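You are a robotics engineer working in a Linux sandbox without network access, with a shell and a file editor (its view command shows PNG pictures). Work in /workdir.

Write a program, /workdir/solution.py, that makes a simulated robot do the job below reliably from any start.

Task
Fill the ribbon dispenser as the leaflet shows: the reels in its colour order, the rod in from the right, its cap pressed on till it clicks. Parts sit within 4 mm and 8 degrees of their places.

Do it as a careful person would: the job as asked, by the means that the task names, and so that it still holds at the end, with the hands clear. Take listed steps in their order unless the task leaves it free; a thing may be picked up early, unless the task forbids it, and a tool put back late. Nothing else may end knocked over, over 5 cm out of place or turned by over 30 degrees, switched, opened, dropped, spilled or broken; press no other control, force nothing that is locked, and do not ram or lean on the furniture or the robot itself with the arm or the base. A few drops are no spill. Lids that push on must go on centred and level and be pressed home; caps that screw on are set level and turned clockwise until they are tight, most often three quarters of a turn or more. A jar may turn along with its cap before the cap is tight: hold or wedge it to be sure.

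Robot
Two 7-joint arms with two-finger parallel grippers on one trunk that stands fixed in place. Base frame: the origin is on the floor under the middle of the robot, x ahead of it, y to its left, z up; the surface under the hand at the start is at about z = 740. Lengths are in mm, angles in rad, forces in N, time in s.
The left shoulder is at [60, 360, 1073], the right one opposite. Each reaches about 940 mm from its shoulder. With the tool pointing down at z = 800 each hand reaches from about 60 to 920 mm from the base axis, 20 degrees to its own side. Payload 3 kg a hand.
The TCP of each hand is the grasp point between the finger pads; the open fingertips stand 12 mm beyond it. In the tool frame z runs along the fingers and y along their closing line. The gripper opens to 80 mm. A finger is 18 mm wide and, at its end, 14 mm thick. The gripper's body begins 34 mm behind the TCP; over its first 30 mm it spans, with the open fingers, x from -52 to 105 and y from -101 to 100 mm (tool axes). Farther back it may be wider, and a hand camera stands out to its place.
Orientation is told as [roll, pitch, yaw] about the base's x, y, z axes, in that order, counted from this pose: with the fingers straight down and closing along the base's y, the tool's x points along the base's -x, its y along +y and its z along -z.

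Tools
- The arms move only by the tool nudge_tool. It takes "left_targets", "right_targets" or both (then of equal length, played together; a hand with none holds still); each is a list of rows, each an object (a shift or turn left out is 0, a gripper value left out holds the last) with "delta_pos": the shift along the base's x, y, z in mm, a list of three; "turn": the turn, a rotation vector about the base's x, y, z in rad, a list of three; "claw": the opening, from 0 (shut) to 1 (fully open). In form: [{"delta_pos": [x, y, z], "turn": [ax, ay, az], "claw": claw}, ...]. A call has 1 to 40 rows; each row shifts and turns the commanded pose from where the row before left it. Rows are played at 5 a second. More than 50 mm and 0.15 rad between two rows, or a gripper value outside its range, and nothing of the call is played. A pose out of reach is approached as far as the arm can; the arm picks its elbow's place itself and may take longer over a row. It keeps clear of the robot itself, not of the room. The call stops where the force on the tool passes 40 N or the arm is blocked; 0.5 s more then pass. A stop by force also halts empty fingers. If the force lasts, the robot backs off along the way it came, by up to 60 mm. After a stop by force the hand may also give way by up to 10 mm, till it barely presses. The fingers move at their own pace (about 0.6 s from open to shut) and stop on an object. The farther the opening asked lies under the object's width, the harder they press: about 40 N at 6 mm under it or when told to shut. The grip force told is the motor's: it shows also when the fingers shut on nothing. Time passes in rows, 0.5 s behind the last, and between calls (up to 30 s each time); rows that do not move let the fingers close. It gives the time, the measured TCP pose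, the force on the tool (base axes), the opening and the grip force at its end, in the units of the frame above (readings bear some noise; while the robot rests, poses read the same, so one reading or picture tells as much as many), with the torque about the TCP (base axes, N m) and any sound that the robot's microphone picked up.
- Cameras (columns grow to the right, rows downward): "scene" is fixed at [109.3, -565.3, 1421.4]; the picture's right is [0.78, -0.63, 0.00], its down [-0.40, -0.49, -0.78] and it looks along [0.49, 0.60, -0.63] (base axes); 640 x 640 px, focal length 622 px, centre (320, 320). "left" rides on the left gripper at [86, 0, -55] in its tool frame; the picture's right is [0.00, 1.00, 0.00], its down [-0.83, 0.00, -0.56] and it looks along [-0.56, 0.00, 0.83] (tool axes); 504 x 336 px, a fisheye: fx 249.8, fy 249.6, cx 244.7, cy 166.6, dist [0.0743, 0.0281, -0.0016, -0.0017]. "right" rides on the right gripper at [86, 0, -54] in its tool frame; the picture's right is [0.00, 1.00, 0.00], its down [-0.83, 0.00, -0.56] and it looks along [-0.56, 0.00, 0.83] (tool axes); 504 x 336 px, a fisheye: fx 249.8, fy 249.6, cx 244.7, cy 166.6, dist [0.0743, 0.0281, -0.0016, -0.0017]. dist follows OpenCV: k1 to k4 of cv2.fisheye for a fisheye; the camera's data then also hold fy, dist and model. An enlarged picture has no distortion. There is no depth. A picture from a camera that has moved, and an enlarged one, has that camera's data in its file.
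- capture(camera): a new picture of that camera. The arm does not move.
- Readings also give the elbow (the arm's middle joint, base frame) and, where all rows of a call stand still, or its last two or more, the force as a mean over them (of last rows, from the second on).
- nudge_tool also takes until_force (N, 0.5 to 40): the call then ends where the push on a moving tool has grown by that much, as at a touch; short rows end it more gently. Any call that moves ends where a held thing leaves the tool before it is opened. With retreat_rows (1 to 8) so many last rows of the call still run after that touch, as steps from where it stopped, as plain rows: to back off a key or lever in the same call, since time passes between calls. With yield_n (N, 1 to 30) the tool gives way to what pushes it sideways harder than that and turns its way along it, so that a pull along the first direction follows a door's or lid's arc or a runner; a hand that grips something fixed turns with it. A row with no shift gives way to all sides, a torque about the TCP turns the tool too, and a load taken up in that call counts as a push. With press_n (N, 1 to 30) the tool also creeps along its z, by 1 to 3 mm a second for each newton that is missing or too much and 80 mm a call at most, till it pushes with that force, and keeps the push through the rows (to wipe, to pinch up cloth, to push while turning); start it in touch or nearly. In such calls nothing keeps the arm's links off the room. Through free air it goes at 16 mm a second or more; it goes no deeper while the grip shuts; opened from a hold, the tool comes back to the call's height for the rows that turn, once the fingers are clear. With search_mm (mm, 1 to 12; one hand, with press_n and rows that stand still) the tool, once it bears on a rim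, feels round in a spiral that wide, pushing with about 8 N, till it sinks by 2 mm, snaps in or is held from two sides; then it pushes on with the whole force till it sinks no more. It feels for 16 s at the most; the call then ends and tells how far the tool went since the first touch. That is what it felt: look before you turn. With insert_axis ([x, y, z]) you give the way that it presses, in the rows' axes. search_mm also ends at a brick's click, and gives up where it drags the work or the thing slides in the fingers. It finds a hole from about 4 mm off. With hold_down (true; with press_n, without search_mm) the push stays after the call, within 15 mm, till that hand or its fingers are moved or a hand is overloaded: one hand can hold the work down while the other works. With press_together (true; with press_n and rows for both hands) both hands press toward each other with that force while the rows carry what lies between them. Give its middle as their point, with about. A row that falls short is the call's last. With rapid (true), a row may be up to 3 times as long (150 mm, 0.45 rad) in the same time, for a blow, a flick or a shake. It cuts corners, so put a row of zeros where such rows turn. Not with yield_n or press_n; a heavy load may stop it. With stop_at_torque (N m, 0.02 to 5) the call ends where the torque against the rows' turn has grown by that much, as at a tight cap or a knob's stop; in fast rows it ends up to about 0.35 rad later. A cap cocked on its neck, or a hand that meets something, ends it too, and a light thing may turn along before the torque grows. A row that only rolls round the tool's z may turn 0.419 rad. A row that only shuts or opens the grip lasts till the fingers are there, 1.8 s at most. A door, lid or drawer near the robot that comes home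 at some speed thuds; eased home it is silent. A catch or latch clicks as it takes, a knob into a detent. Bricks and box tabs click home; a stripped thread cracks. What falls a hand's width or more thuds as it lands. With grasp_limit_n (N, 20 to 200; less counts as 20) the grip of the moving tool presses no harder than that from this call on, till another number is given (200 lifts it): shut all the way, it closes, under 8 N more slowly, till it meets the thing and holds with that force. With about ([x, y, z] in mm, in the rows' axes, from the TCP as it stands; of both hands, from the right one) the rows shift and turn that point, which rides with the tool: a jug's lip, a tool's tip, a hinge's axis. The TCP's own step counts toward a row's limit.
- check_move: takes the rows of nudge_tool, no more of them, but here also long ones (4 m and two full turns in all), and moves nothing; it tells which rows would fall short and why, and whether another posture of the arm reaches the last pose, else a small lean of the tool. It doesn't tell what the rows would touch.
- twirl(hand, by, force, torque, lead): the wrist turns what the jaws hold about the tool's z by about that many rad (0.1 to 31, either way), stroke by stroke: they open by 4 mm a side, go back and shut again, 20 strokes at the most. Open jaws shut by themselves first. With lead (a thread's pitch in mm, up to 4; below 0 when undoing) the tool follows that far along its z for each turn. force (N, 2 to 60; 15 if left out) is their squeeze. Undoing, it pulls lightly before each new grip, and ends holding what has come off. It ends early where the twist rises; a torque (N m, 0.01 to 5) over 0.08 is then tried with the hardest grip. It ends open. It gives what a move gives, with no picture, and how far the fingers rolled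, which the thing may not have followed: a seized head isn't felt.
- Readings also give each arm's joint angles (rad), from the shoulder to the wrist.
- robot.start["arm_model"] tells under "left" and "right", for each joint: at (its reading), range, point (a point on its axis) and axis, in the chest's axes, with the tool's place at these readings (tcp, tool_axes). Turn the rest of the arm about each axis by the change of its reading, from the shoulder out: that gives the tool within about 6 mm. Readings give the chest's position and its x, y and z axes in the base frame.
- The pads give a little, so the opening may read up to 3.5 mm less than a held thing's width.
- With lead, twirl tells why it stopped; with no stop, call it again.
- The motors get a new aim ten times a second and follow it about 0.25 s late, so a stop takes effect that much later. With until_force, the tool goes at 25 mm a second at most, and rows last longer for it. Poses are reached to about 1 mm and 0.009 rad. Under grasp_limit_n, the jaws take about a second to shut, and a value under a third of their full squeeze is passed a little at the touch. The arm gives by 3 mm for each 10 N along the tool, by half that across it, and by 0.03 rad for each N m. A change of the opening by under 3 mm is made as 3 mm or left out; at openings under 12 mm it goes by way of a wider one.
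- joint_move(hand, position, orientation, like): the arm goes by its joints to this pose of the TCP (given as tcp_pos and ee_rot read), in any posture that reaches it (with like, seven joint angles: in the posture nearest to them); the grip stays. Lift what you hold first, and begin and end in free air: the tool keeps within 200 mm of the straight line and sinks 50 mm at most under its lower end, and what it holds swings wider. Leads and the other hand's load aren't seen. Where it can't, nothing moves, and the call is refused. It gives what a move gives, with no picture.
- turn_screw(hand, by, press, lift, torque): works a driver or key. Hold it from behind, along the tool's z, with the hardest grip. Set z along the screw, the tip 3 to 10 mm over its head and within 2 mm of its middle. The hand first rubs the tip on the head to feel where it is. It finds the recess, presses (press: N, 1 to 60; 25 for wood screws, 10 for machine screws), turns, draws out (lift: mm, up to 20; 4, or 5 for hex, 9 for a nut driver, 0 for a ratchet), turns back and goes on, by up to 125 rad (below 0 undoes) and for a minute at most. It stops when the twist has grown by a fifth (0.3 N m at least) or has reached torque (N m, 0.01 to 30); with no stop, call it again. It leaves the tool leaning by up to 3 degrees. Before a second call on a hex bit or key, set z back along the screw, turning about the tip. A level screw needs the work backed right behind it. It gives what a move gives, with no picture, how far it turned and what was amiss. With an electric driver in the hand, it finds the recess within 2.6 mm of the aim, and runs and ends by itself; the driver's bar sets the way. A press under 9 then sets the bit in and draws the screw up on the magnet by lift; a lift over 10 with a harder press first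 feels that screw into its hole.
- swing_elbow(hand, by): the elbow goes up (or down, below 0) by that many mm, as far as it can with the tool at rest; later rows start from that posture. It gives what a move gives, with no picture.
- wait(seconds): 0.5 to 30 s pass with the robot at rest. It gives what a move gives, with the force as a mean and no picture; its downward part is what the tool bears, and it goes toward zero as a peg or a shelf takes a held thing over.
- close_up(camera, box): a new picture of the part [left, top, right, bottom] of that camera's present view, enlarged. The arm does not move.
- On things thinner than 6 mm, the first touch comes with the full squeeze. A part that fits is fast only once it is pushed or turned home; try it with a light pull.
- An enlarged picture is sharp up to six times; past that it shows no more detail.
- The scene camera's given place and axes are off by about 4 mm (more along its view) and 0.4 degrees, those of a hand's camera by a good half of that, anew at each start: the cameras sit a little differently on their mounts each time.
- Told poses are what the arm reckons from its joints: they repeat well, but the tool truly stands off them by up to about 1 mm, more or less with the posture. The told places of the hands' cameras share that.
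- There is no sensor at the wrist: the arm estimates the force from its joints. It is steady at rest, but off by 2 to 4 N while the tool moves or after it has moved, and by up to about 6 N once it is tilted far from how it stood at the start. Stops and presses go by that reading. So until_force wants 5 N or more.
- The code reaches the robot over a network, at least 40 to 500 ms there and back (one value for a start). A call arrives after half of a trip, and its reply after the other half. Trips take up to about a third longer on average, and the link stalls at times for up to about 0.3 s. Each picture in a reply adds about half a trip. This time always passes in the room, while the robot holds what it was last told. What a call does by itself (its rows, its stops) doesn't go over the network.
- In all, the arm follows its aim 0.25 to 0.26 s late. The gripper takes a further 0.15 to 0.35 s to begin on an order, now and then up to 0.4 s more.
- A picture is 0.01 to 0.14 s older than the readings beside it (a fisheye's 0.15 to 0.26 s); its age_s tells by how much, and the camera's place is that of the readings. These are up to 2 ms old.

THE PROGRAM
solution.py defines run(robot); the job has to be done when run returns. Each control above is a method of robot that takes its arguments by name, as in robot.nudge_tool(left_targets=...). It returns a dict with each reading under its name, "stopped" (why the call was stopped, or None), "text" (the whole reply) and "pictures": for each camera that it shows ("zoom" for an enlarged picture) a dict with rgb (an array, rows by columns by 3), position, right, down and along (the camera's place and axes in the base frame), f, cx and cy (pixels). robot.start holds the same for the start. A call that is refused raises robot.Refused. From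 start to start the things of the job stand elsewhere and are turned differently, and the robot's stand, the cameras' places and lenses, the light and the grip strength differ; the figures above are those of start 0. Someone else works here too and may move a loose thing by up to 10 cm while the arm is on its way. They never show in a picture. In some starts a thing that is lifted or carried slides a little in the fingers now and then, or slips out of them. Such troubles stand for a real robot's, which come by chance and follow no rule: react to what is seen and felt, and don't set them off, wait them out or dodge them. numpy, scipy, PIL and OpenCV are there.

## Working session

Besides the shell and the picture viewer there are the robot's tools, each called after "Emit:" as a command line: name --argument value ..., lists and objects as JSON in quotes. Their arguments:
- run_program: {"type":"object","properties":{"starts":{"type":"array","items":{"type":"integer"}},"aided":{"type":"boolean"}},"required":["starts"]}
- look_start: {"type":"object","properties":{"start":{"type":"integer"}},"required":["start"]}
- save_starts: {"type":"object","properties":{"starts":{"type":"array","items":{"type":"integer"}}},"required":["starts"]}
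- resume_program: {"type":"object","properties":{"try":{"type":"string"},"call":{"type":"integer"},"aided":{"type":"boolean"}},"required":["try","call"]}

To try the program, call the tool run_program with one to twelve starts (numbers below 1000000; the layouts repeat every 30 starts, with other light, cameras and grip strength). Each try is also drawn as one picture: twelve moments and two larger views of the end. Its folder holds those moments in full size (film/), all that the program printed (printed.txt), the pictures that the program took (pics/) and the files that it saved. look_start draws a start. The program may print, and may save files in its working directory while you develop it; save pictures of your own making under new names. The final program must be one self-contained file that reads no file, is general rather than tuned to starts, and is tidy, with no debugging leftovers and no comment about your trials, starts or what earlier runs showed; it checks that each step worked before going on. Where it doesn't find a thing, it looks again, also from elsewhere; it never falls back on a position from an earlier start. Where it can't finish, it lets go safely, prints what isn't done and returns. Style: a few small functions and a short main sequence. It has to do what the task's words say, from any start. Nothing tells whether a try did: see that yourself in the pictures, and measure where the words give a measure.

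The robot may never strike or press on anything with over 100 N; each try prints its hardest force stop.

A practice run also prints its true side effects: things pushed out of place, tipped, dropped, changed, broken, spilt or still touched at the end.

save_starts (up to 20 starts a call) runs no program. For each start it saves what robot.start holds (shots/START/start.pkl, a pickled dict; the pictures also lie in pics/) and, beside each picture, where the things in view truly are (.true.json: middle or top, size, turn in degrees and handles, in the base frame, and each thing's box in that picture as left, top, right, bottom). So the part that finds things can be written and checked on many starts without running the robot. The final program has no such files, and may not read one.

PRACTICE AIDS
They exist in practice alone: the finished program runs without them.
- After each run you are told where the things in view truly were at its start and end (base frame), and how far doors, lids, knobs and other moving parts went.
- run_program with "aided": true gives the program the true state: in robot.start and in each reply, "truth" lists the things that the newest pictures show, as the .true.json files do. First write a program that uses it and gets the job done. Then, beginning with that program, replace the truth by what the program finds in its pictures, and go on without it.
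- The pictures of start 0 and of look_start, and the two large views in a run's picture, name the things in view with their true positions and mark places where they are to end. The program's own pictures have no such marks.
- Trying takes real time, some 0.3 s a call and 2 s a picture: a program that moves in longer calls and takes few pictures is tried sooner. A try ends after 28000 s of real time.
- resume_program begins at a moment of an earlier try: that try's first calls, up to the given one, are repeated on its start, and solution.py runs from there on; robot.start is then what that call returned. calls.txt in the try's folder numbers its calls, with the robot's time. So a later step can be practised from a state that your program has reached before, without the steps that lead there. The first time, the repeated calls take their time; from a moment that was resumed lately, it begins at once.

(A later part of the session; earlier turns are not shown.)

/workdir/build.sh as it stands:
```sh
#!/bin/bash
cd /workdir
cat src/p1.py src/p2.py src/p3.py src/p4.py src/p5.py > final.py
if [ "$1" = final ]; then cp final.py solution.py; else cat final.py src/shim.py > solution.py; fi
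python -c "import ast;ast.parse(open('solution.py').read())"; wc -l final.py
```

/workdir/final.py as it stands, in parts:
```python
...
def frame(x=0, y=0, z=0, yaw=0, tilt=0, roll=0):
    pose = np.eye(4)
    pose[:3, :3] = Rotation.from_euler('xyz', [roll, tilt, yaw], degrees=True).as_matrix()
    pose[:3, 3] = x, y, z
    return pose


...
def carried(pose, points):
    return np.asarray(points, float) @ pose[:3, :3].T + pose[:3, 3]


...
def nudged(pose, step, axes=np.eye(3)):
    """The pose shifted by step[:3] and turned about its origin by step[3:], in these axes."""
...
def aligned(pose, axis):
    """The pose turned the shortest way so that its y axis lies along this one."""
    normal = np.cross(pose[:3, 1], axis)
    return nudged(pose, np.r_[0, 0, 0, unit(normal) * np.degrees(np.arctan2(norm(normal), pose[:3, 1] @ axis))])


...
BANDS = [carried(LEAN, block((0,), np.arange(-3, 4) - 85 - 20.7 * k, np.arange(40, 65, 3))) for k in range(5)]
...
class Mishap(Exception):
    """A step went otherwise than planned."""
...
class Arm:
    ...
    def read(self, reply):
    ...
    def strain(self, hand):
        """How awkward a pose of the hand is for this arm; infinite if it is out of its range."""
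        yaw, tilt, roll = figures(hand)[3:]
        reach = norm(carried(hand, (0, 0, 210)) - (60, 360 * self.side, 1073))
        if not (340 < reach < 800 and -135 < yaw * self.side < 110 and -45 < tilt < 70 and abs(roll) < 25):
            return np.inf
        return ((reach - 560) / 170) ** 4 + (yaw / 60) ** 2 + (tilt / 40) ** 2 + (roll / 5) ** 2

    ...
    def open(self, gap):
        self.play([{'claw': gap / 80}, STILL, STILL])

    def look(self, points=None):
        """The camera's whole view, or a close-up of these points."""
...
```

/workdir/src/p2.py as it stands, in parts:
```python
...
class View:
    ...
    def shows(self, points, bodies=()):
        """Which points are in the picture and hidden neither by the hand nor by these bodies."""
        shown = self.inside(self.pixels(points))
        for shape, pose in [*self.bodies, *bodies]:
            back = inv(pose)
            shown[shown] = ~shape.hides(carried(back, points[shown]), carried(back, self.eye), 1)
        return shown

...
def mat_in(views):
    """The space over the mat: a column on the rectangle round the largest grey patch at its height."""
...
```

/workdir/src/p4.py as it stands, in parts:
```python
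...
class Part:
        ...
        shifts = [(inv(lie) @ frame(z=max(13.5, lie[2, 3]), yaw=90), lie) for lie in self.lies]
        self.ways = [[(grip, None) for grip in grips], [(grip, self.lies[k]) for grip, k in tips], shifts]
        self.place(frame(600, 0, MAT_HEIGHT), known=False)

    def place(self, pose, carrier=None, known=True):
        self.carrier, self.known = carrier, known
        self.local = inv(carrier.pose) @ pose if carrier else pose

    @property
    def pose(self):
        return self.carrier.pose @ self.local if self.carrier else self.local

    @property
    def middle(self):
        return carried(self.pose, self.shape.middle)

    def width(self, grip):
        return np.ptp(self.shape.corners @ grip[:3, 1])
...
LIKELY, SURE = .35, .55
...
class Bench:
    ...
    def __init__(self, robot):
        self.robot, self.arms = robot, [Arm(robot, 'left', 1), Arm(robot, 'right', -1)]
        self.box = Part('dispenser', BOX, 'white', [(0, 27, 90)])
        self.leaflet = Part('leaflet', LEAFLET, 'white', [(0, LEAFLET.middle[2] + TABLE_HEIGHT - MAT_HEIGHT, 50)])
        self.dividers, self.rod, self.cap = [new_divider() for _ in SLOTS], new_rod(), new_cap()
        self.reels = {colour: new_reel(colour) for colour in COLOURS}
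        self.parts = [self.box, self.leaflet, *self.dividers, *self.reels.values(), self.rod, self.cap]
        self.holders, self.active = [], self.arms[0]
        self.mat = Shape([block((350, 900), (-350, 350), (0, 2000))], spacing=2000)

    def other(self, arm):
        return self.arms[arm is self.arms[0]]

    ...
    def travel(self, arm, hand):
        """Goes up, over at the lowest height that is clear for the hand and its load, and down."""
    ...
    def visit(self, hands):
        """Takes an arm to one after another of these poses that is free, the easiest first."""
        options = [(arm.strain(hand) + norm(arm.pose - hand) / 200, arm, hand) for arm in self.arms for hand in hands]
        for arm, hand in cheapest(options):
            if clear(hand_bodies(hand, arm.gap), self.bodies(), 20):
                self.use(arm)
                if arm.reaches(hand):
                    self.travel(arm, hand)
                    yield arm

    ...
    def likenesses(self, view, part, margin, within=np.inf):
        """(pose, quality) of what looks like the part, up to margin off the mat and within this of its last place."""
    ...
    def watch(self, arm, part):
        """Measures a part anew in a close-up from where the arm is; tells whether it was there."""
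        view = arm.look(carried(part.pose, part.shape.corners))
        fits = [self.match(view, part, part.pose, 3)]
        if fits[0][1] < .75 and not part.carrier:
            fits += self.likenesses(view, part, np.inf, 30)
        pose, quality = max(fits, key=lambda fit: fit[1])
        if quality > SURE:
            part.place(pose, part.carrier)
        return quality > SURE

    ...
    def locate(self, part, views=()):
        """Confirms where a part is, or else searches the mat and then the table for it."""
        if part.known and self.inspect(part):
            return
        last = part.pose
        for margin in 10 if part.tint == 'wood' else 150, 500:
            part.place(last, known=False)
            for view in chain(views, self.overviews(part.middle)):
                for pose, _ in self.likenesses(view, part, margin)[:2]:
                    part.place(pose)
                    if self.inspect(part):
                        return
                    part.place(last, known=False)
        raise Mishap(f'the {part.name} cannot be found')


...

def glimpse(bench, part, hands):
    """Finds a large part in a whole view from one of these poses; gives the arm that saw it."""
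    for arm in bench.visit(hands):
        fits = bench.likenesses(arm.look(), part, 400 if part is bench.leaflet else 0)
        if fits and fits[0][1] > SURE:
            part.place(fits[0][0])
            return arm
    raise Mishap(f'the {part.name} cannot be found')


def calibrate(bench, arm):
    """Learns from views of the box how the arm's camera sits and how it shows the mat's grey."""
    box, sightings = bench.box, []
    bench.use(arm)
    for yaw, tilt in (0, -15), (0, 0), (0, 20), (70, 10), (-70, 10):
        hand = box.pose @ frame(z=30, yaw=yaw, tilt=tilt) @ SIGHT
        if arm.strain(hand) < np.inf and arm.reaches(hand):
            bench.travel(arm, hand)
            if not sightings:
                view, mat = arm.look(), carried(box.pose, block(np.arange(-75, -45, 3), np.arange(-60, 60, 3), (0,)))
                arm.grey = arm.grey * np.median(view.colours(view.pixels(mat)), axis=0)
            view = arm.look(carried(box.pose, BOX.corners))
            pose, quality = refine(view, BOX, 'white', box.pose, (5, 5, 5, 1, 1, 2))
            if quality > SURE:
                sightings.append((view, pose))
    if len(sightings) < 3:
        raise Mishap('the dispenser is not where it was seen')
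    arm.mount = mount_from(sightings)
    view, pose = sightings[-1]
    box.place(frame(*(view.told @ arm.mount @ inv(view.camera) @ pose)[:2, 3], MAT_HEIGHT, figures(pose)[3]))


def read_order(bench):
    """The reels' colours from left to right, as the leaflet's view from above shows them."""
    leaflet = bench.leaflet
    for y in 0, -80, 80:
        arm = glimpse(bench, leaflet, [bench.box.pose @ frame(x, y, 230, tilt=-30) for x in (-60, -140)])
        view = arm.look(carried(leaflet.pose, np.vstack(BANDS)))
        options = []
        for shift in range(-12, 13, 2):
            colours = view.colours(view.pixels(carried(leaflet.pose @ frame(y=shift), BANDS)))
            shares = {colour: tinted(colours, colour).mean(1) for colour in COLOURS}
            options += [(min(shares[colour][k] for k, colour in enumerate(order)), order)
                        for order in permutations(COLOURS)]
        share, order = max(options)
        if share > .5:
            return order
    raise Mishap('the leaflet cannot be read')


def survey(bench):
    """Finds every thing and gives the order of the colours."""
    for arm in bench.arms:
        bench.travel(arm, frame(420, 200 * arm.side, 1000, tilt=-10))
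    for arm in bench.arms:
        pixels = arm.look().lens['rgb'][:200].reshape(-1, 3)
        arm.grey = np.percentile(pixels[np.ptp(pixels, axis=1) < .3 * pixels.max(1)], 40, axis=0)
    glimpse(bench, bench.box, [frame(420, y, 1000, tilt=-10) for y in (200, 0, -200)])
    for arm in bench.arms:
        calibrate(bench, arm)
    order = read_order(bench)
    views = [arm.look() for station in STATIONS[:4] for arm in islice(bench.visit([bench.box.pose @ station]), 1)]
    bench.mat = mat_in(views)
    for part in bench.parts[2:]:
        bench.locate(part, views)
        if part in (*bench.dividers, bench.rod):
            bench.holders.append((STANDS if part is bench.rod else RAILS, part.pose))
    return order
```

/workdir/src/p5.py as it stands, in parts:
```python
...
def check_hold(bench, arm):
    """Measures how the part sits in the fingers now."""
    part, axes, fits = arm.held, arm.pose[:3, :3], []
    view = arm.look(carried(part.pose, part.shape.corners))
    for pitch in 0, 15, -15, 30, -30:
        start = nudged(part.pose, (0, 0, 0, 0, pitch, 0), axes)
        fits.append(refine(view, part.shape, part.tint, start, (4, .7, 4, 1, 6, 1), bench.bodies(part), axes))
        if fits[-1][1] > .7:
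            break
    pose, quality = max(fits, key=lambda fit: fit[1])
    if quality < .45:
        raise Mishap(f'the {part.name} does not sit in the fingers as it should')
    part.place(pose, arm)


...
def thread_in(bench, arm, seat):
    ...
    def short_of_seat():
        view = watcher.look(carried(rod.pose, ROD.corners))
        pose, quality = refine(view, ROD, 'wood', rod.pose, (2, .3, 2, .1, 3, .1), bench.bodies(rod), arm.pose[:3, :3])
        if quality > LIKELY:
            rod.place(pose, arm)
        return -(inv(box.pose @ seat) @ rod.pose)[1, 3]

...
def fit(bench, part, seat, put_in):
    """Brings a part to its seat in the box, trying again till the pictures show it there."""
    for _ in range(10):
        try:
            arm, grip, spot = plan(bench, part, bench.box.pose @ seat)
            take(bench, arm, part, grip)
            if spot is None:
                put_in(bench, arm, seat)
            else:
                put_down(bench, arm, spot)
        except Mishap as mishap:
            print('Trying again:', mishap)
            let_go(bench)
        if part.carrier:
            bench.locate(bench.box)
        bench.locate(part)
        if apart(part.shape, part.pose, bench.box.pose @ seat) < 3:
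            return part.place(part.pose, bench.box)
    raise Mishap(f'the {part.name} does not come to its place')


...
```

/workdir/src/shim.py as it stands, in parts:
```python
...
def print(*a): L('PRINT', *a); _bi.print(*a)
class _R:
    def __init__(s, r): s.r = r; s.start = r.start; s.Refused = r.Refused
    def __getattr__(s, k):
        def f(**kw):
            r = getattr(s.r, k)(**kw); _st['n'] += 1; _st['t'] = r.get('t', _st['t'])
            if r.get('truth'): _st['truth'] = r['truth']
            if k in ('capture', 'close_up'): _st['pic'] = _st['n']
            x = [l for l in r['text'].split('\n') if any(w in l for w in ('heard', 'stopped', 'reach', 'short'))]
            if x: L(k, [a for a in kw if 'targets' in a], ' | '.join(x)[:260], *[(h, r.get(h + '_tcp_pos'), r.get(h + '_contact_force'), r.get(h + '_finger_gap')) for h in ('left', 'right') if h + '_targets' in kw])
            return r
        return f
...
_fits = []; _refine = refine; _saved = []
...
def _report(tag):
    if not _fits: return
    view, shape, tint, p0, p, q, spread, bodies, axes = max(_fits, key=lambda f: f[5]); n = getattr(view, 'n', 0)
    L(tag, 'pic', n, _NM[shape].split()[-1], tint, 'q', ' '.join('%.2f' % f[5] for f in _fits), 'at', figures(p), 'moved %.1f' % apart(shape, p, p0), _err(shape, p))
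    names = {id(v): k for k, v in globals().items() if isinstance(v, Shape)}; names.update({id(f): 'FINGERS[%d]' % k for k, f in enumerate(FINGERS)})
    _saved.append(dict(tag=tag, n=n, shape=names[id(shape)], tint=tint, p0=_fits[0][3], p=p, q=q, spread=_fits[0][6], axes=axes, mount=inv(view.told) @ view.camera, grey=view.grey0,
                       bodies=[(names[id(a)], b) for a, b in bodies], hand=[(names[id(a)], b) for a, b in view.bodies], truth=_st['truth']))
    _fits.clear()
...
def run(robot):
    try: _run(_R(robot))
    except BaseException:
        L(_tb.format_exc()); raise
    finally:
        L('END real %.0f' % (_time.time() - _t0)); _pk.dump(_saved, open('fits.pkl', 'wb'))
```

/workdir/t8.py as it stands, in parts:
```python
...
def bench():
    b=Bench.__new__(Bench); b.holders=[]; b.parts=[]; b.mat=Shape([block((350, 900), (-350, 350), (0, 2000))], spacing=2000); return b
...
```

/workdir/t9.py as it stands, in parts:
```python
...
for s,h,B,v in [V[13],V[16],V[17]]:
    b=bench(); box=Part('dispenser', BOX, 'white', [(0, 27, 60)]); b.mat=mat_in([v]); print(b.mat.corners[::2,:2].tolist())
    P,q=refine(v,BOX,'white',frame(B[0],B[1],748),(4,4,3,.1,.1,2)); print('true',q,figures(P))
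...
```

```bash
cd /workdir; python - <<'E'
s=open('src/p4.py').read()
s=s.replace('''    @property
    def pose(self):''','''    def correct(self, pose):
        """Takes over a measured pose, but for a round part's spin, which no picture shows."""
        if len(self.turns) > 2:
            pose = nudged(aligned(self.pose, pose[:3, 1]), (pose - self.pose)[:3, 3])
        self.place(pose, self.carrier)

    @property
    def pose(self):''')
s=s.replace('''        if quality > SURE:
            part.place(pose, part.carrier)
        return quality > SURE''','''        if quality > SURE:
            part.correct(pose)
        return quality > SURE''')
s=s.replace("[(0, 27, 90)]","[(0, 27, 60)]")
i=s.index("def glimpse"); j=s.index("def calibrate")
s=s[:i]+s[j:]
s=s.replace('''    for y in 0, -80, 80:
        arm = glimpse(bench, leaflet, [bench.box.pose @ frame(x, y, 230, tilt=-30) for x in (-60, -140)])
        view = arm.look(carried(leaflet.pose, np.vstack(BANDS)))
''','''    for arm in bench.visit([bench.box.pose @ frame(x, y, 230, tilt=-30) for x in (-60, -120) for y in (0, -60, 60)]):
        fits = bench.likenesses(arm.look(), leaflet, 400)
        if not fits or fits[0][1] < SURE:
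            continue
        leaflet.place(fits[0][0])
        view = arm.look(carried(leaflet.pose, np.vstack(BANDS)))
''')
s=s.replace('''    for arm in bench.arms:
        bench.travel(arm, frame(420, 200 * arm.side, 1000, tilt=-10))
    for arm in bench.arms:
        pixels = arm.look().lens['rgb'][:200].reshape(-1, 3)
        arm.grey = np.percentile(pixels[np.ptp(pixels, axis=1) < .3 * pixels.max(1)], 40, axis=0)
    glimpse(bench, bench.box, [frame(420, y, 1000, tilt=-10) for y in (200, 0, -200)])
    for arm in bench.arms:
        calibrate(bench, arm)
''','''    for arm in bench.arms:
        bench.travel(arm, frame(420, 200 * arm.side, 1000, tilt=-10))
        pixels = arm.look().lens['rgb'][:200].reshape(-1, 3)
        arm.grey = np.percentile(pixels[np.ptp(pixels, axis=1) < .3 * pixels.max(1)], 40, axis=0)
    views = [arm.look() for arm in bench.arms]
    bench.mat = mat_in(views)
    bench.locate(bench.box, views)
    for arm in bench.active, bench.other(bench.active):
        calibrate(bench, arm)
''')
s=s.replace("for margin in 10 if part.tint == 'wood' else 150, 500:","for margin in 10 if part.tint in ('wood', 'white') else 150, 500:")
s=s.replace("arm.strain(hand) + norm(arm.pose - hand) / 200, arm, hand)","arm.strain(hand) + norm(arm.pose - hand) / 200 + 2 * (arm is not self.active), arm, hand)\n                  ")
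s=s.replace("for yaw, tilt in (0, -15), (0, 0), (0, 20), (70, 10), (-70, 10):","for yaw, tilt in (0, 0), (0, -20), (0, 20), (70, 10), (-70, 10):")
open('src/p4.py','w').write(s)
s=open('src/p5.py').read()
s=s.replace('''        raise Mishap(f'the {part.name} does not sit in the fingers as it should')
    part.place(pose, arm)''','''        raise Mishap(f'the {part.name} does not sit in the fingers as it should')
    part.correct(pose)''').replace("            rod.place(pose, arm)","            rod.correct(pose)").replace("bench.box.pose @ seat) < 3:","bench.box.pose @ seat) < 5:")
s=s.replace("        if fits[-1][1] > .7:","        if fits[-1][1] > .65:")
open('src/p5.py','w').write(s)
s=open('src/shim.py').read()
s=s.replace("            if r.get('truth')","""            for h in ('left', 'right'):
                if k == 'nudge_tool' and h + '_targets' in kw: _moves.append((_st['n'], h, kw[h + '_targets'], r[h + '_tcp_pos'], r[h + '_ee_rot'], r['stopped'], 'until_force' in kw, r[h + '_contact_force'], r[h + '_finger_gap']))
            if r.get('truth')""").replace("class _R:","_moves = []\nclass _R:").replace("_pk.dump(_saved,","_pk.dump(_moves, open('moves.pkl', 'wb')); _pk.dump(_saved,")
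s=s.replace("if any(w in l for w in ('heard', 'stopped', 'reach', 'short'))]","if any(w in l for w in ('heard', 'stopped', 'reach', 'short')) and 'every row is in reach' not in l]").replace("' | '.join(x)[:260]","' | '.join(y[:110] for y in x)")
s=s.replace("' '.join('%.2f' % f[5] for f in _fits)","' '.join('%.2f' % f[5] for f in _fits[:1] + sorted(_fits[1:], key=lambda f: -f[5])[:3])")
open('src/shim.py','w').write(s)
E
./build.sh
```

```text
1045 final.py
```

Emit:
run_program --starts '[0,1,2,3,4,5,9,10]' --aided true

```text
start 0: the program ran to its end; ended at 803 s after 503 calls; force stops 0; side effects: none; picture: runs/013_start0/film.png
truly, at the start (base frame, mm): divider middle [535.0, 255.0, 771.0], turned -90.0 degrees; divider middle [535.0, 213.0, 771.0], turned -90.0 degrees; divider middle [535.0, 171.0, 771.0], turned -90.0 degrees; divider middle [535.0, 129.0, 771.0], turned -90.0 degrees; ribbon reel middle [741.0, -283.0, 758.0], turned 152.0 degrees; ribbon reel middle [745.0, 142.0, 758.0], turned 136.0 degrees; ribbon reel middle [635.0, 235.0, 758.0], turned -90.0 degrees; ribbon reel middle [713.0, -182.0, 758.0], turned -3.0 degrees; ribbon reel middle [742.0, 267.0, 758.0], turned -56.0 degrees; wooden rod middle [535.0, -223.0, 764.0], turned -85.0 degrees; end cap middle [615.0, -134.0, 757.0], turned 65.0 degrees; ribbon dispenser middle [660.0, -25.0, 775.0], turned -90.0 degrees; ribbon dispenser board middle [620.0, -25.0, 752.0], turned -90.0 degrees; ribbon dispenser leaflet middle [935.0, 20.0, 873.0], turned -89.0 degrees
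truly, at the end (base frame, mm): divider middle [664.0, 17.0, 777.0], turned -87.0 degrees; divider middle [667.0, -39.0, 777.0], turned -87.0 degrees; divider middle [665.0, -11.0, 777.0], turned -87.0 degrees; divider middle [668.0, -66.0, 777.0], turned -87.0 degrees; ribbon reel middle [663.0, 31.0, 782.0], turned 4.0 degrees; ribbon reel middle [666.0, 3.0, 782.0], turned -177.0 degrees; ribbon reel middle [667.0, -24.0, 782.0], turned 3.0 degrees; ribbon reel middle [666.0, -52.0, 782.0], turned -178.0 degrees; ribbon reel middle [667.0, -79.0, 782.0], turned 2.0 degrees; wooden rod middle [666.0, -28.0, 781.0], turned -70.0 degrees; end cap middle [615.0, -134.0, 757.0], turned 65.0 degrees
Trying again: there is no way to take the rod
Trying again: there is no way to take the rod
Trying again: there is no way to take the rod
Trying again: there is no way to take the rod
Trying again: there is no way to take the rod
Trying again: there is no way to take the rod
Trying again: there is no way to take the rod
Trying again: there is no way to take the rod
Trying again: there is no way to take the rod
Stopped because the rod does not come to its place. Not done: rod, cap

start 1: the program crashed; ended at 726 s after 375 calls; force stops 0; side effects: none; picture: runs/013_start1/film.png
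truly, at the start (base frame, mm): divider middle [485.0, 355.0, 771.0], turned -90.0 degrees; divider middle [485.0, 313.0, 771.0], turned -90.0 degrees; divider middle [485.0, 271.0, 771.0], turned -90.0 degrees; divider middle [485.0, 229.0, 771.0], turned -90.0 degrees; ribbon reel middle [646.0, -183.0, 758.0], turned 111.0 degrees; ribbon reel middle [681.0, 266.0, 758.0], turned -109.0 degrees; ribbon reel middle [549.0, 420.0, 758.0], turned 140.0 degrees; ribbon reel middle [642.0, -84.0, 758.0], turned 57.0 degrees; ribbon reel middle [682.0, 358.0, 758.0], turned -151.0 degrees; wooden rod middle [485.0, -123.0, 764.0], turned -87.0 degrees; end cap middle [466.0, 96.0, 757.0], turned -112.0 degrees; ribbon dispenser middle [610.0, 75.0, 775.0], turned -90.0 degrees; ribbon dispenser board middle [570.0, 75.0, 752.0], turned -90.0 degrees; ribbon dispenser leaflet middle [890.0, 29.0, 873.0], turned -95.0 degrees
truly, at the end (base frame, mm): divider middle [612.0, 116.0, 777.0], turned -90.0 degrees; divider middle [613.0, 88.0, 777.0], turned -90.0 degrees; divider middle [612.0, 61.0, 777.0], turned -91.0 degrees; divider middle [612.0, 33.0, 777.0], turned -90.0 degrees; ribbon reel middle [611.0, 130.0, 782.0], turned 0.0 degrees; ribbon reel middle [613.0, 102.0, 782.0], turned 0.0 degrees; ribbon reel middle [613.0, 75.0, 782.0], turned -1.0 degrees; ribbon reel middle [613.0, 48.0, 782.0], turned 0.0 degrees; ribbon reel middle [682.0, 358.0, 758.0], turned -151.0 degrees; wooden rod middle [485.0, -123.0, 764.0], turned -86.0 degrees; end cap middle [466.0, 96.0, 757.0], turned -112.0 degrees; ribbon dispenser board middle [570.0, 75.0, 752.0], turned -90.0 degrees; ribbon dispenser middle [612.0, 75.0, 775.0], turned -91.0 degrees
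Trying again: the red reel slipped from the fingers
Trying again: stopped in row 16 (right hand): the arm was blocked (forearm on something outside); the commanded pose is now the measured one
Stopped because stopped in row 5 (right hand): the arm was blocked; the commanded pose is now the measured one. Not done: pink reel, rod, cap
Traceback (most recent call last):
  File "solution.py", line 1117, in run
    try: _run(_R(robot))
         ~~~~^^^^^^^^^^^
  File "solution.py", line 1045, in run
    bench.travel(arm, arm.home)
    ~~~~~~~~~~~~^^^^^^^^^^^^^^^
  File "solution.py", line 1092, in g
    try: r = f(*a, **k)
             ~^^^^^^^^^
  File "solution.py", line 638, in travel
    return arm.move(up, over, hand)
           ~~~~~~~~^^^^^^^^^^^^^^^^
  File "solution.py", line 485, in move
    raise Mishap(stopped or f'the {self.name} hand fell short')
<run_path>.Mishap: stopped in row 4 (right hand): the arm was blocked (forearm on something outside); the commanded pose is now the measured one

start 2: the program ran to its end; ended at 888 s after 504 calls; force stops 0; side effects: none; picture: runs/013_start2/film.png
truly, at the start (base frame, mm): divider middle [535.0, 305.0, 771.0], turned -90.0 degrees; divider middle [535.0, 263.0, 771.0], turned -90.0 degrees; divider middle [535.0, 221.0, 771.0], turned -90.0 degrees; divider middle [535.0, 179.0, 771.0], turned -90.0 degrees; ribbon reel middle [735.0, -245.0, 758.0], turned -90.0 degrees; ribbon reel middle [727.0, 281.0, 758.0], turned 73.0 degrees; ribbon reel middle [654.0, 373.0, 758.0], turned 113.0 degrees; ribbon reel middle [699.0, -160.0, 758.0], turned 178.0 degrees; ribbon reel middle [747.0, 369.0, 758.0], turned 18.0 degrees; wooden rod middle [535.0, -173.0, 764.0], turned -86.0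 degrees; end cap middle [598.0, 140.0, 757.0], turned -74.0 degrees; ribbon dispenser board middle [620.0, 25.0, 752.0], turned -90.0 degrees; ribbon dispenser middle [660.0, 25.0, 775.0], turned -90.0 degrees
truly, at the end (base frame, mm): divider middle [663.0, 68.0, 777.0], turned -90.0 degrees; divider middle [663.0, 13.0, 777.0], turned -90.0 degrees; divider middle [663.0, 41.0, 777.0], turned -90.0 degrees; divider middle [663.0, -14.0, 777.0], turned -90.0 degrees; ribbon reel middle [663.0, 82.0, 782.0], turned 180.0 degrees; ribbon reel middle [662.0, 54.0, 782.0], turned 180.0 degrees; ribbon reel middle [664.0, 27.0, 782.0], turned 0.0 degrees; ribbon reel middle [662.0, -2.0, 782.0], turned -180.0 degrees; ribbon reel middle [663.0, -28.0, 782.0], turned 179.0 degrees; wooden rod middle [663.0, 24.0, 781.0], turned -75.0 degrees; end cap middle [598.0, 140.0, 757.0], turned -74.0 degrees
Trying again: there is no way to take the rod
Trying again: there is no way to take the rod
Trying again: there is no way to take the rod
Trying again: there is no way to take the rod
Trying again: there is no way to take the rod
Trying again: there is no way to take the rod
Trying again: there is no way to take the rod
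Trying again: there is no way to take the rod
Trying again: there is no way to take the rod
Stopped because the rod does not come to its place. Not done: rod, cap

start 3: the program ran to its end; ended at 893 s after 558 calls; force stops 0; side effects: none; picture: runs/013_start3/film.png
truly, at the start (base frame, mm): divider middle [585.0, 255.0, 771.0], turned -90.0 degrees; divider middle [585.0, 213.0, 771.0], turned -90.0 degrees; divider middle [585.0, 171.0, 771.0], turned -90.0 degrees; divider middle [585.0, 129.0, 771.0], turned -90.0 degrees; ribbon reel middle [785.0, -295.0, 758.0], turned -90.0 degrees; ribbon reel middle [754.0, 155.0, 758.0], turned 103.0 degrees; ribbon reel middle [701.0, 332.0, 757.0], turned -95.0 degrees; ribbon reel middle [756.0, -187.0, 758.0], turned -122.0 degrees; ribbon reel middle [815.0, 278.0, 758.0], turned 95.0 degrees; wooden rod middle [585.0, -223.0, 764.0], turned -86.0 degrees; end cap middle [552.0, 52.0, 757.0], turned 130.0 degrees; ribbon dispenser middle [710.0, -25.0, 775.0], turned -90.0 degrees; ribbon dispenser board middle [670.0, -25.0, 752.0], turned -90.0 degrees
truly, at the end (base frame, mm): divider middle [714.0, 16.0, 777.0], turned -88.0 degrees; divider middle [716.0, -39.0, 777.0], turned -88.0 degrees; divider middle [715.0, -11.0, 777.0], turned -88.0 degrees; divider middle [717.0, -66.0, 777.0], turned -88.0 degrees; ribbon reel middle [712.0, 29.0, 782.0], turned -178.0 degrees; ribbon reel middle [713.0, 2.0, 782.0], turned -178.0 degrees; ribbon reel middle [715.0, -25.0, 782.0], turned 2.0 degrees; ribbon reel middle [716.0, -53.0, 782.0], turned -177.0 degrees; ribbon reel middle [716.0, -80.0, 782.0], turned -178.0 degrees; wooden rod middle [715.0, -29.0, 781.0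], turned -178.0 degrees; end cap middle [552.0, 52.0, 757.0], turned 130.0 degrees
Trying again: the yellow reel has moved
Trying again: the green reel does not sit in the fingers as it should
While putting down: the green reel does not sit in the fingers as it should
Trying again: there is no way to take the rod
Trying again: there is no way to take the rod
Trying again: there is no way to take the rod
Trying again: there is no way to take the rod
Trying again: there is no way to take the rod
Trying again: there is no way to take the rod
Trying again: there is no way to take the rod
Trying again: there is no way to take the rod
Trying again: there is no way to take the rod
Stopped because the rod does not come to its place. Not done: rod, cap

start 4: the program ran to its end; ended at 137 s after 80 calls; force stops 0; side effects: none; picture: runs/013_start4/film.png
truly, at the start (base frame, mm): divider middle [435.0, 305.0, 771.0], turned -90.0 degrees; divider middle [435.0, 263.0, 771.0], turned -90.0 degrees; divider middle [435.0, 221.0, 771.0], turned -90.0 degrees; divider middle [435.0, 179.0, 771.0], turned -90.0 degrees; ribbon reel middle [635.0, -245.0, 758.0], turned -90.0 degrees; ribbon reel middle [625.0, 195.0, 758.0], turned -90.0 degrees; ribbon reel middle [535.0, 285.0, 758.0], turned -90.0 degrees; ribbon reel middle [605.0, -102.0, 758.0], turned 38.0 degrees; ribbon reel middle [625.0, 295.0, 758.0], turned -90.0 degrees; wooden rod middle [435.0, -173.0, 764.0], turned -86.0 degrees; end cap middle [389.0, -23.0, 757.0], turned -177.0 degrees; ribbon dispenser middle [560.0, 25.0, 775.0], turned -90.0 degrees; ribbon dispenser board middle [520.0, 25.0, 752.0], turned -90.0 degrees; ribbon dispenser leaflet middle [810.0, -39.0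, 873.0], turned -85.0 degrees
truly, at the end (base frame, mm): divider middle [435.0, 305.0, 771.0], turned -90.0 degrees; divider middle [435.0, 263.0, 771.0], turned -90.0 degrees; divider middle [435.0, 221.0, 771.0], turned -90.0 degrees; divider middle [435.0, 179.0, 771.0], turned -90.0 degrees; ribbon reel middle [635.0, -245.0, 758.0], turned -90.0 degrees; ribbon reel middle [625.0, 195.0, 758.0], turned -90.0 degrees; ribbon reel middle [535.0, 285.0, 758.0], turned -90.0 degrees; ribbon reel middle [605.0, -102.0, 758.0], turned 38.0 degrees; ribbon reel middle [625.0, 295.0, 758.0], turned -90.0 degrees; wooden rod middle [435.0, -173.0, 764.0], turned -86.0 degrees; end cap middle [389.0, -23.0, 757.0], turned -177.0 degrees
Stopped because the right hand has no free way. Not done: everything

start 5: the program crashed; ended at 88 s after 51 calls; force stops 0; side effects: none; picture: runs/013_start5/film.png
truly, at the start (base frame, mm): divider middle [385.0, 355.0, 771.0], turned -90.0 degrees; divider middle [385.0, 313.0, 771.0], turned -90.0 degrees; divider middle [385.0, 271.0, 771.0], turned -90.0 degrees; divider middle [385.0, 229.0, 771.0], turned -90.0 degrees; ribbon reel middle [585.0, -195.0, 758.0], turned -90.0 degrees; ribbon reel middle [612.0, 143.0, 758.0], turned -179.0 degrees; ribbon reel middle [478.0, 224.0, 758.0], turned -121.0 degrees; ribbon reel middle [611.0, -119.0, 758.0], turned -95.0 degrees; ribbon reel middle [575.0, 345.0, 758.0], turned -90.0 degrees; wooden rod middle [385.0, -123.0, 764.0], turned -85.0 degrees; end cap middle [377.0, 7.0, 757.0], turned 145.0 degrees; ribbon dispenser middle [510.0, 75.0, 775.0], turned -90.0 degrees; ribbon dispenser board middle [470.0, 75.0, 752.0], turned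 -90.0 degrees; ribbon dispenser leaflet middle [785.0, 32.0, 873.0], turned -89.0 degrees
truly, at the end (base frame, mm): divider middle [385.0, 355.0, 771.0], turned -90.0 degrees; divider middle [385.0, 313.0, 771.0], turned -90.0 degrees; divider middle [385.0, 271.0, 771.0], turned -90.0 degrees; divider middle [385.0, 229.0, 771.0], turned -90.0 degrees; ribbon reel middle [585.0, -195.0, 758.0], turned -90.0 degrees; ribbon reel middle [612.0, 143.0, 758.0], turned -179.0 degrees; ribbon reel middle [478.0, 224.0, 758.0], turned -121.0 degrees; ribbon reel middle [611.0, -119.0, 758.0], turned -95.0 degrees; ribbon reel middle [575.0, 345.0, 758.0], turned -90.0 degrees; wooden rod middle [385.0, -123.0, 764.0], turned -85.0 degrees; end cap middle [377.0, 7.0, 757.0], turned 145.0 degrees; ribbon dispenser middle [510.0, 75.0, 775.0], turned -90.0 degrees; ribbon dispenser board middle [470.0, 75.0, 752.0], turned -90.0 degrees
Stopped because the right hand fell short. Not done: everything
Traceback (most recent call last):
  File "solution.py", line 1117, in run
    try: _run(_R(robot))
         ~~~~^^^^^^^^^^^
  File "solution.py", line 1045, in run
    bench.travel(arm, arm.home)
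    ~~~~~~~~~~~~^^^^^^^^^^^^^^^
  File "solution.py", line 1092, in g
    try: r = f(*a, **k)
             ~^^^^^^^^^
  File "solution.py", line 638, in travel
    return arm.move(up, over, hand)
           ~~~~~~~~^^^^^^^^^^^^^^^^
  File "solution.py", line 485, in move
    raise Mishap(stopped or f'the {self.name} hand fell short')
<run_path>.Mishap: stopped in row 17 (right hand): the arm was blocked; the commanded pose is now the measured one

start 9: the program crashed; ended at 840 s after 484 calls; force stops 0; side effects: none; picture: runs/013_start9/film.png
truly, at the start (base frame, mm): divider middle [485.0, 205.0, 771.0], turned -90.0 degrees; divider middle [485.0, 163.0, 771.0], turned -90.0 degrees; divider middle [485.0, 121.0, 771.0], turned -90.0 degrees; divider middle [485.0, 79.0, 771.0], turned -90.0 degrees; ribbon reel middle [830.0, -340.0, 750.0], turned -66.0 degrees; ribbon reel middle [703.0, 68.0, 758.0], turned 85.0 degrees; ribbon reel middle [570.0, 252.0, 758.0], turned -122.0 degrees; ribbon reel middle [659.0, -199.0, 758.0], turned 68.0 degrees; ribbon reel middle [732.0, 253.0, 756.0], turned 29.0 degrees; wooden rod middle [485.0, -273.0, 764.0], turned -87.0 degrees; end cap middle [501.0, -17.0, 757.0], turned -80.0 degrees; ribbon dispenser middle [610.0, -75.0, 775.0], turned -90.0 degrees; ribbon dispenser board middle [570.0, -75.0, 752.0], turned -90.0 degrees; ribbon dispenser leaflet middle [891.0, -50.0, 873.0], turned -101.0 degrees
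truly, at the end (base frame, mm): divider middle [612.0, -52.0, 777.0], turned -89.0 degrees; divider middle [611.0, -79.0, 777.0], turned -90.0 degrees; divider middle [612.0, -24.0, 777.0], turned -90.0 degrees; divider middle [612.0, -106.0, 777.0], turned -90.0 degrees; ribbon reel middle [612.0, -10.0, 782.0], turned -180.0 degrees; ribbon reel middle [612.0, -38.0, 782.0], turned -180.0 degrees; ribbon reel middle [611.0, -66.0, 782.0], turned 0.0 degrees; ribbon reel middle [612.0, -93.0, 782.0], turned -179.0 degrees; ribbon reel middle [611.0, -120.0, 782.0], turned -179.0 degrees; wooden rod middle [616.0, -230.0, 756.0], turned 91.0 degrees; end cap middle [501.0, -17.0, 757.0], turned -80.0 degrees; ribbon dispenser board middle [570.0, -75.0, 752.0], turned -90.0 degrees; ribbon dispenser middle [612.0, -65.0, 775.0], turned -90.0 degrees
Trying again: the dispenser is not where it was seen
Stopped because stopped in row 8 (right hand): the arm was blocked; the commanded pose is now the measured one. Not done: rod, cap
Traceback (most recent call last):
  File "solution.py", line 1117, in run
    try: _run(_R(robot))
         ~~~~^^^^^^^^^^^
  File "solution.py", line 1045, in run
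    bench.travel(arm, arm.home)
    ~~~~~~~~~~~~^^^^^^^^^^^^^^^
  File "solution.py", line 1092, in g
    try: r = f(*a, **k)
             ~^^^^^^^^^
  File "solution.py", line 638, in travel
    return arm.move(up, over, hand)
           ~~~~~~~~^^^^^^^^^^^^^^^^
  File "solution.py", line 485, in move
    raise Mishap(stopped or f'the {self.name} hand fell short')
<run_path>.Mishap: stopped in row 4 (right hand): the arm was blocked; the commanded pose is now the measured one

start 10: the program crashed; ended at 15 s after 3 calls; force stops 1, the hardest at 56 N; side effects: none; picture: runs/013_start10/film.png
truly, at the start (base frame, mm): divider middle [435.0, 355.0, 771.0], turned -90.0 degrees; divider middle [435.0, 313.0, 771.0], turned -90.0 degrees; divider middle [435.0, 271.0, 771.0], turned -90.0 degrees; divider middle [435.0, 229.0, 771.0], turned -90.0 degrees; ribbon reel middle [595.0, -182.0, 758.0], turned 47.0 degrees; ribbon reel middle [619.0, 224.0, 758.0], turned -69.0 degrees; ribbon reel middle [486.0, 405.0, 758.0], turned 88.0 degrees; ribbon reel middle [647.0, 13.0, 758.0], turned -172.0 degrees; ribbon reel middle [607.0, 422.0, 758.0], turned 92.0 degrees; wooden rod middle [435.0, -123.0, 764.0], turned -87.0 degrees; end cap middle [374.0, 168.0, 757.0], turned 60.0 degrees; ribbon dispenser middle [560.0, 75.0, 775.0], turned -90.0 degrees; ribbon dispenser board middle [520.0, 75.0, 752.0], turned -90.0 degrees
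truly, at the end (base frame, mm): divider middle [435.0, 355.0, 771.0], turned -90.0 degrees; divider middle [435.0, 313.0, 771.0], turned -90.0 degrees; divider middle [435.0, 271.0, 771.0], turned -90.0 degrees; divider middle [435.0, 229.0, 771.0], turned -90.0 degrees; ribbon reel middle [595.0, -182.0, 758.0], turned 47.0 degrees; ribbon reel middle [619.0, 224.0, 758.0], turned -69.0 degrees; ribbon reel middle [486.0, 405.0, 758.0], turned 88.0 degrees; ribbon reel middle [647.0, 13.0, 758.0], turned -172.0 degrees; ribbon reel middle [607.0, 422.0, 758.0], turned 92.0 degrees; wooden rod middle [435.0, -123.0, 764.0], turned -87.0 degrees; end cap middle [374.0, 168.0, 757.0], turned 60.0 degrees; ribbon dispenser board middle [520.0, 75.0, 752.0], turned -90.0 degrees; ribbon dispenser middle [560.0, 75.0, 775.0], turned -90.0 degrees
Stopped because stopped in row 19 (left hand): the force on the tool passed its limit at 56 N (the readings are from after the stop) (hand on the other arm); the commanded pose is now the measured one. Not done: everything
Traceback (most recent call last):
  File "solution.py", line 1117, in run
    try: _run(_R(robot))
         ~~~~^^^^^^^^^^^
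  File "solution.py", line 1045, in run
    bench.travel(arm, arm.home)
    ~~~~~~~~~~~~^^^^^^^^^^^^^^^
  File "solution.py", line 1092, in g
    try: r = f(*a, **k)
             ~^^^^^^^^^
  File "solution.py", line 638, in travel
    return arm.move(up, over, hand)
           ~~~~~~~~^^^^^^^^^^^^^^^^
  File "solution.py", line 485, in move
    raise Mishap(stopped or f'the {self.name} hand fell short')
<run_path>.Mishap: the right hand fell short
```

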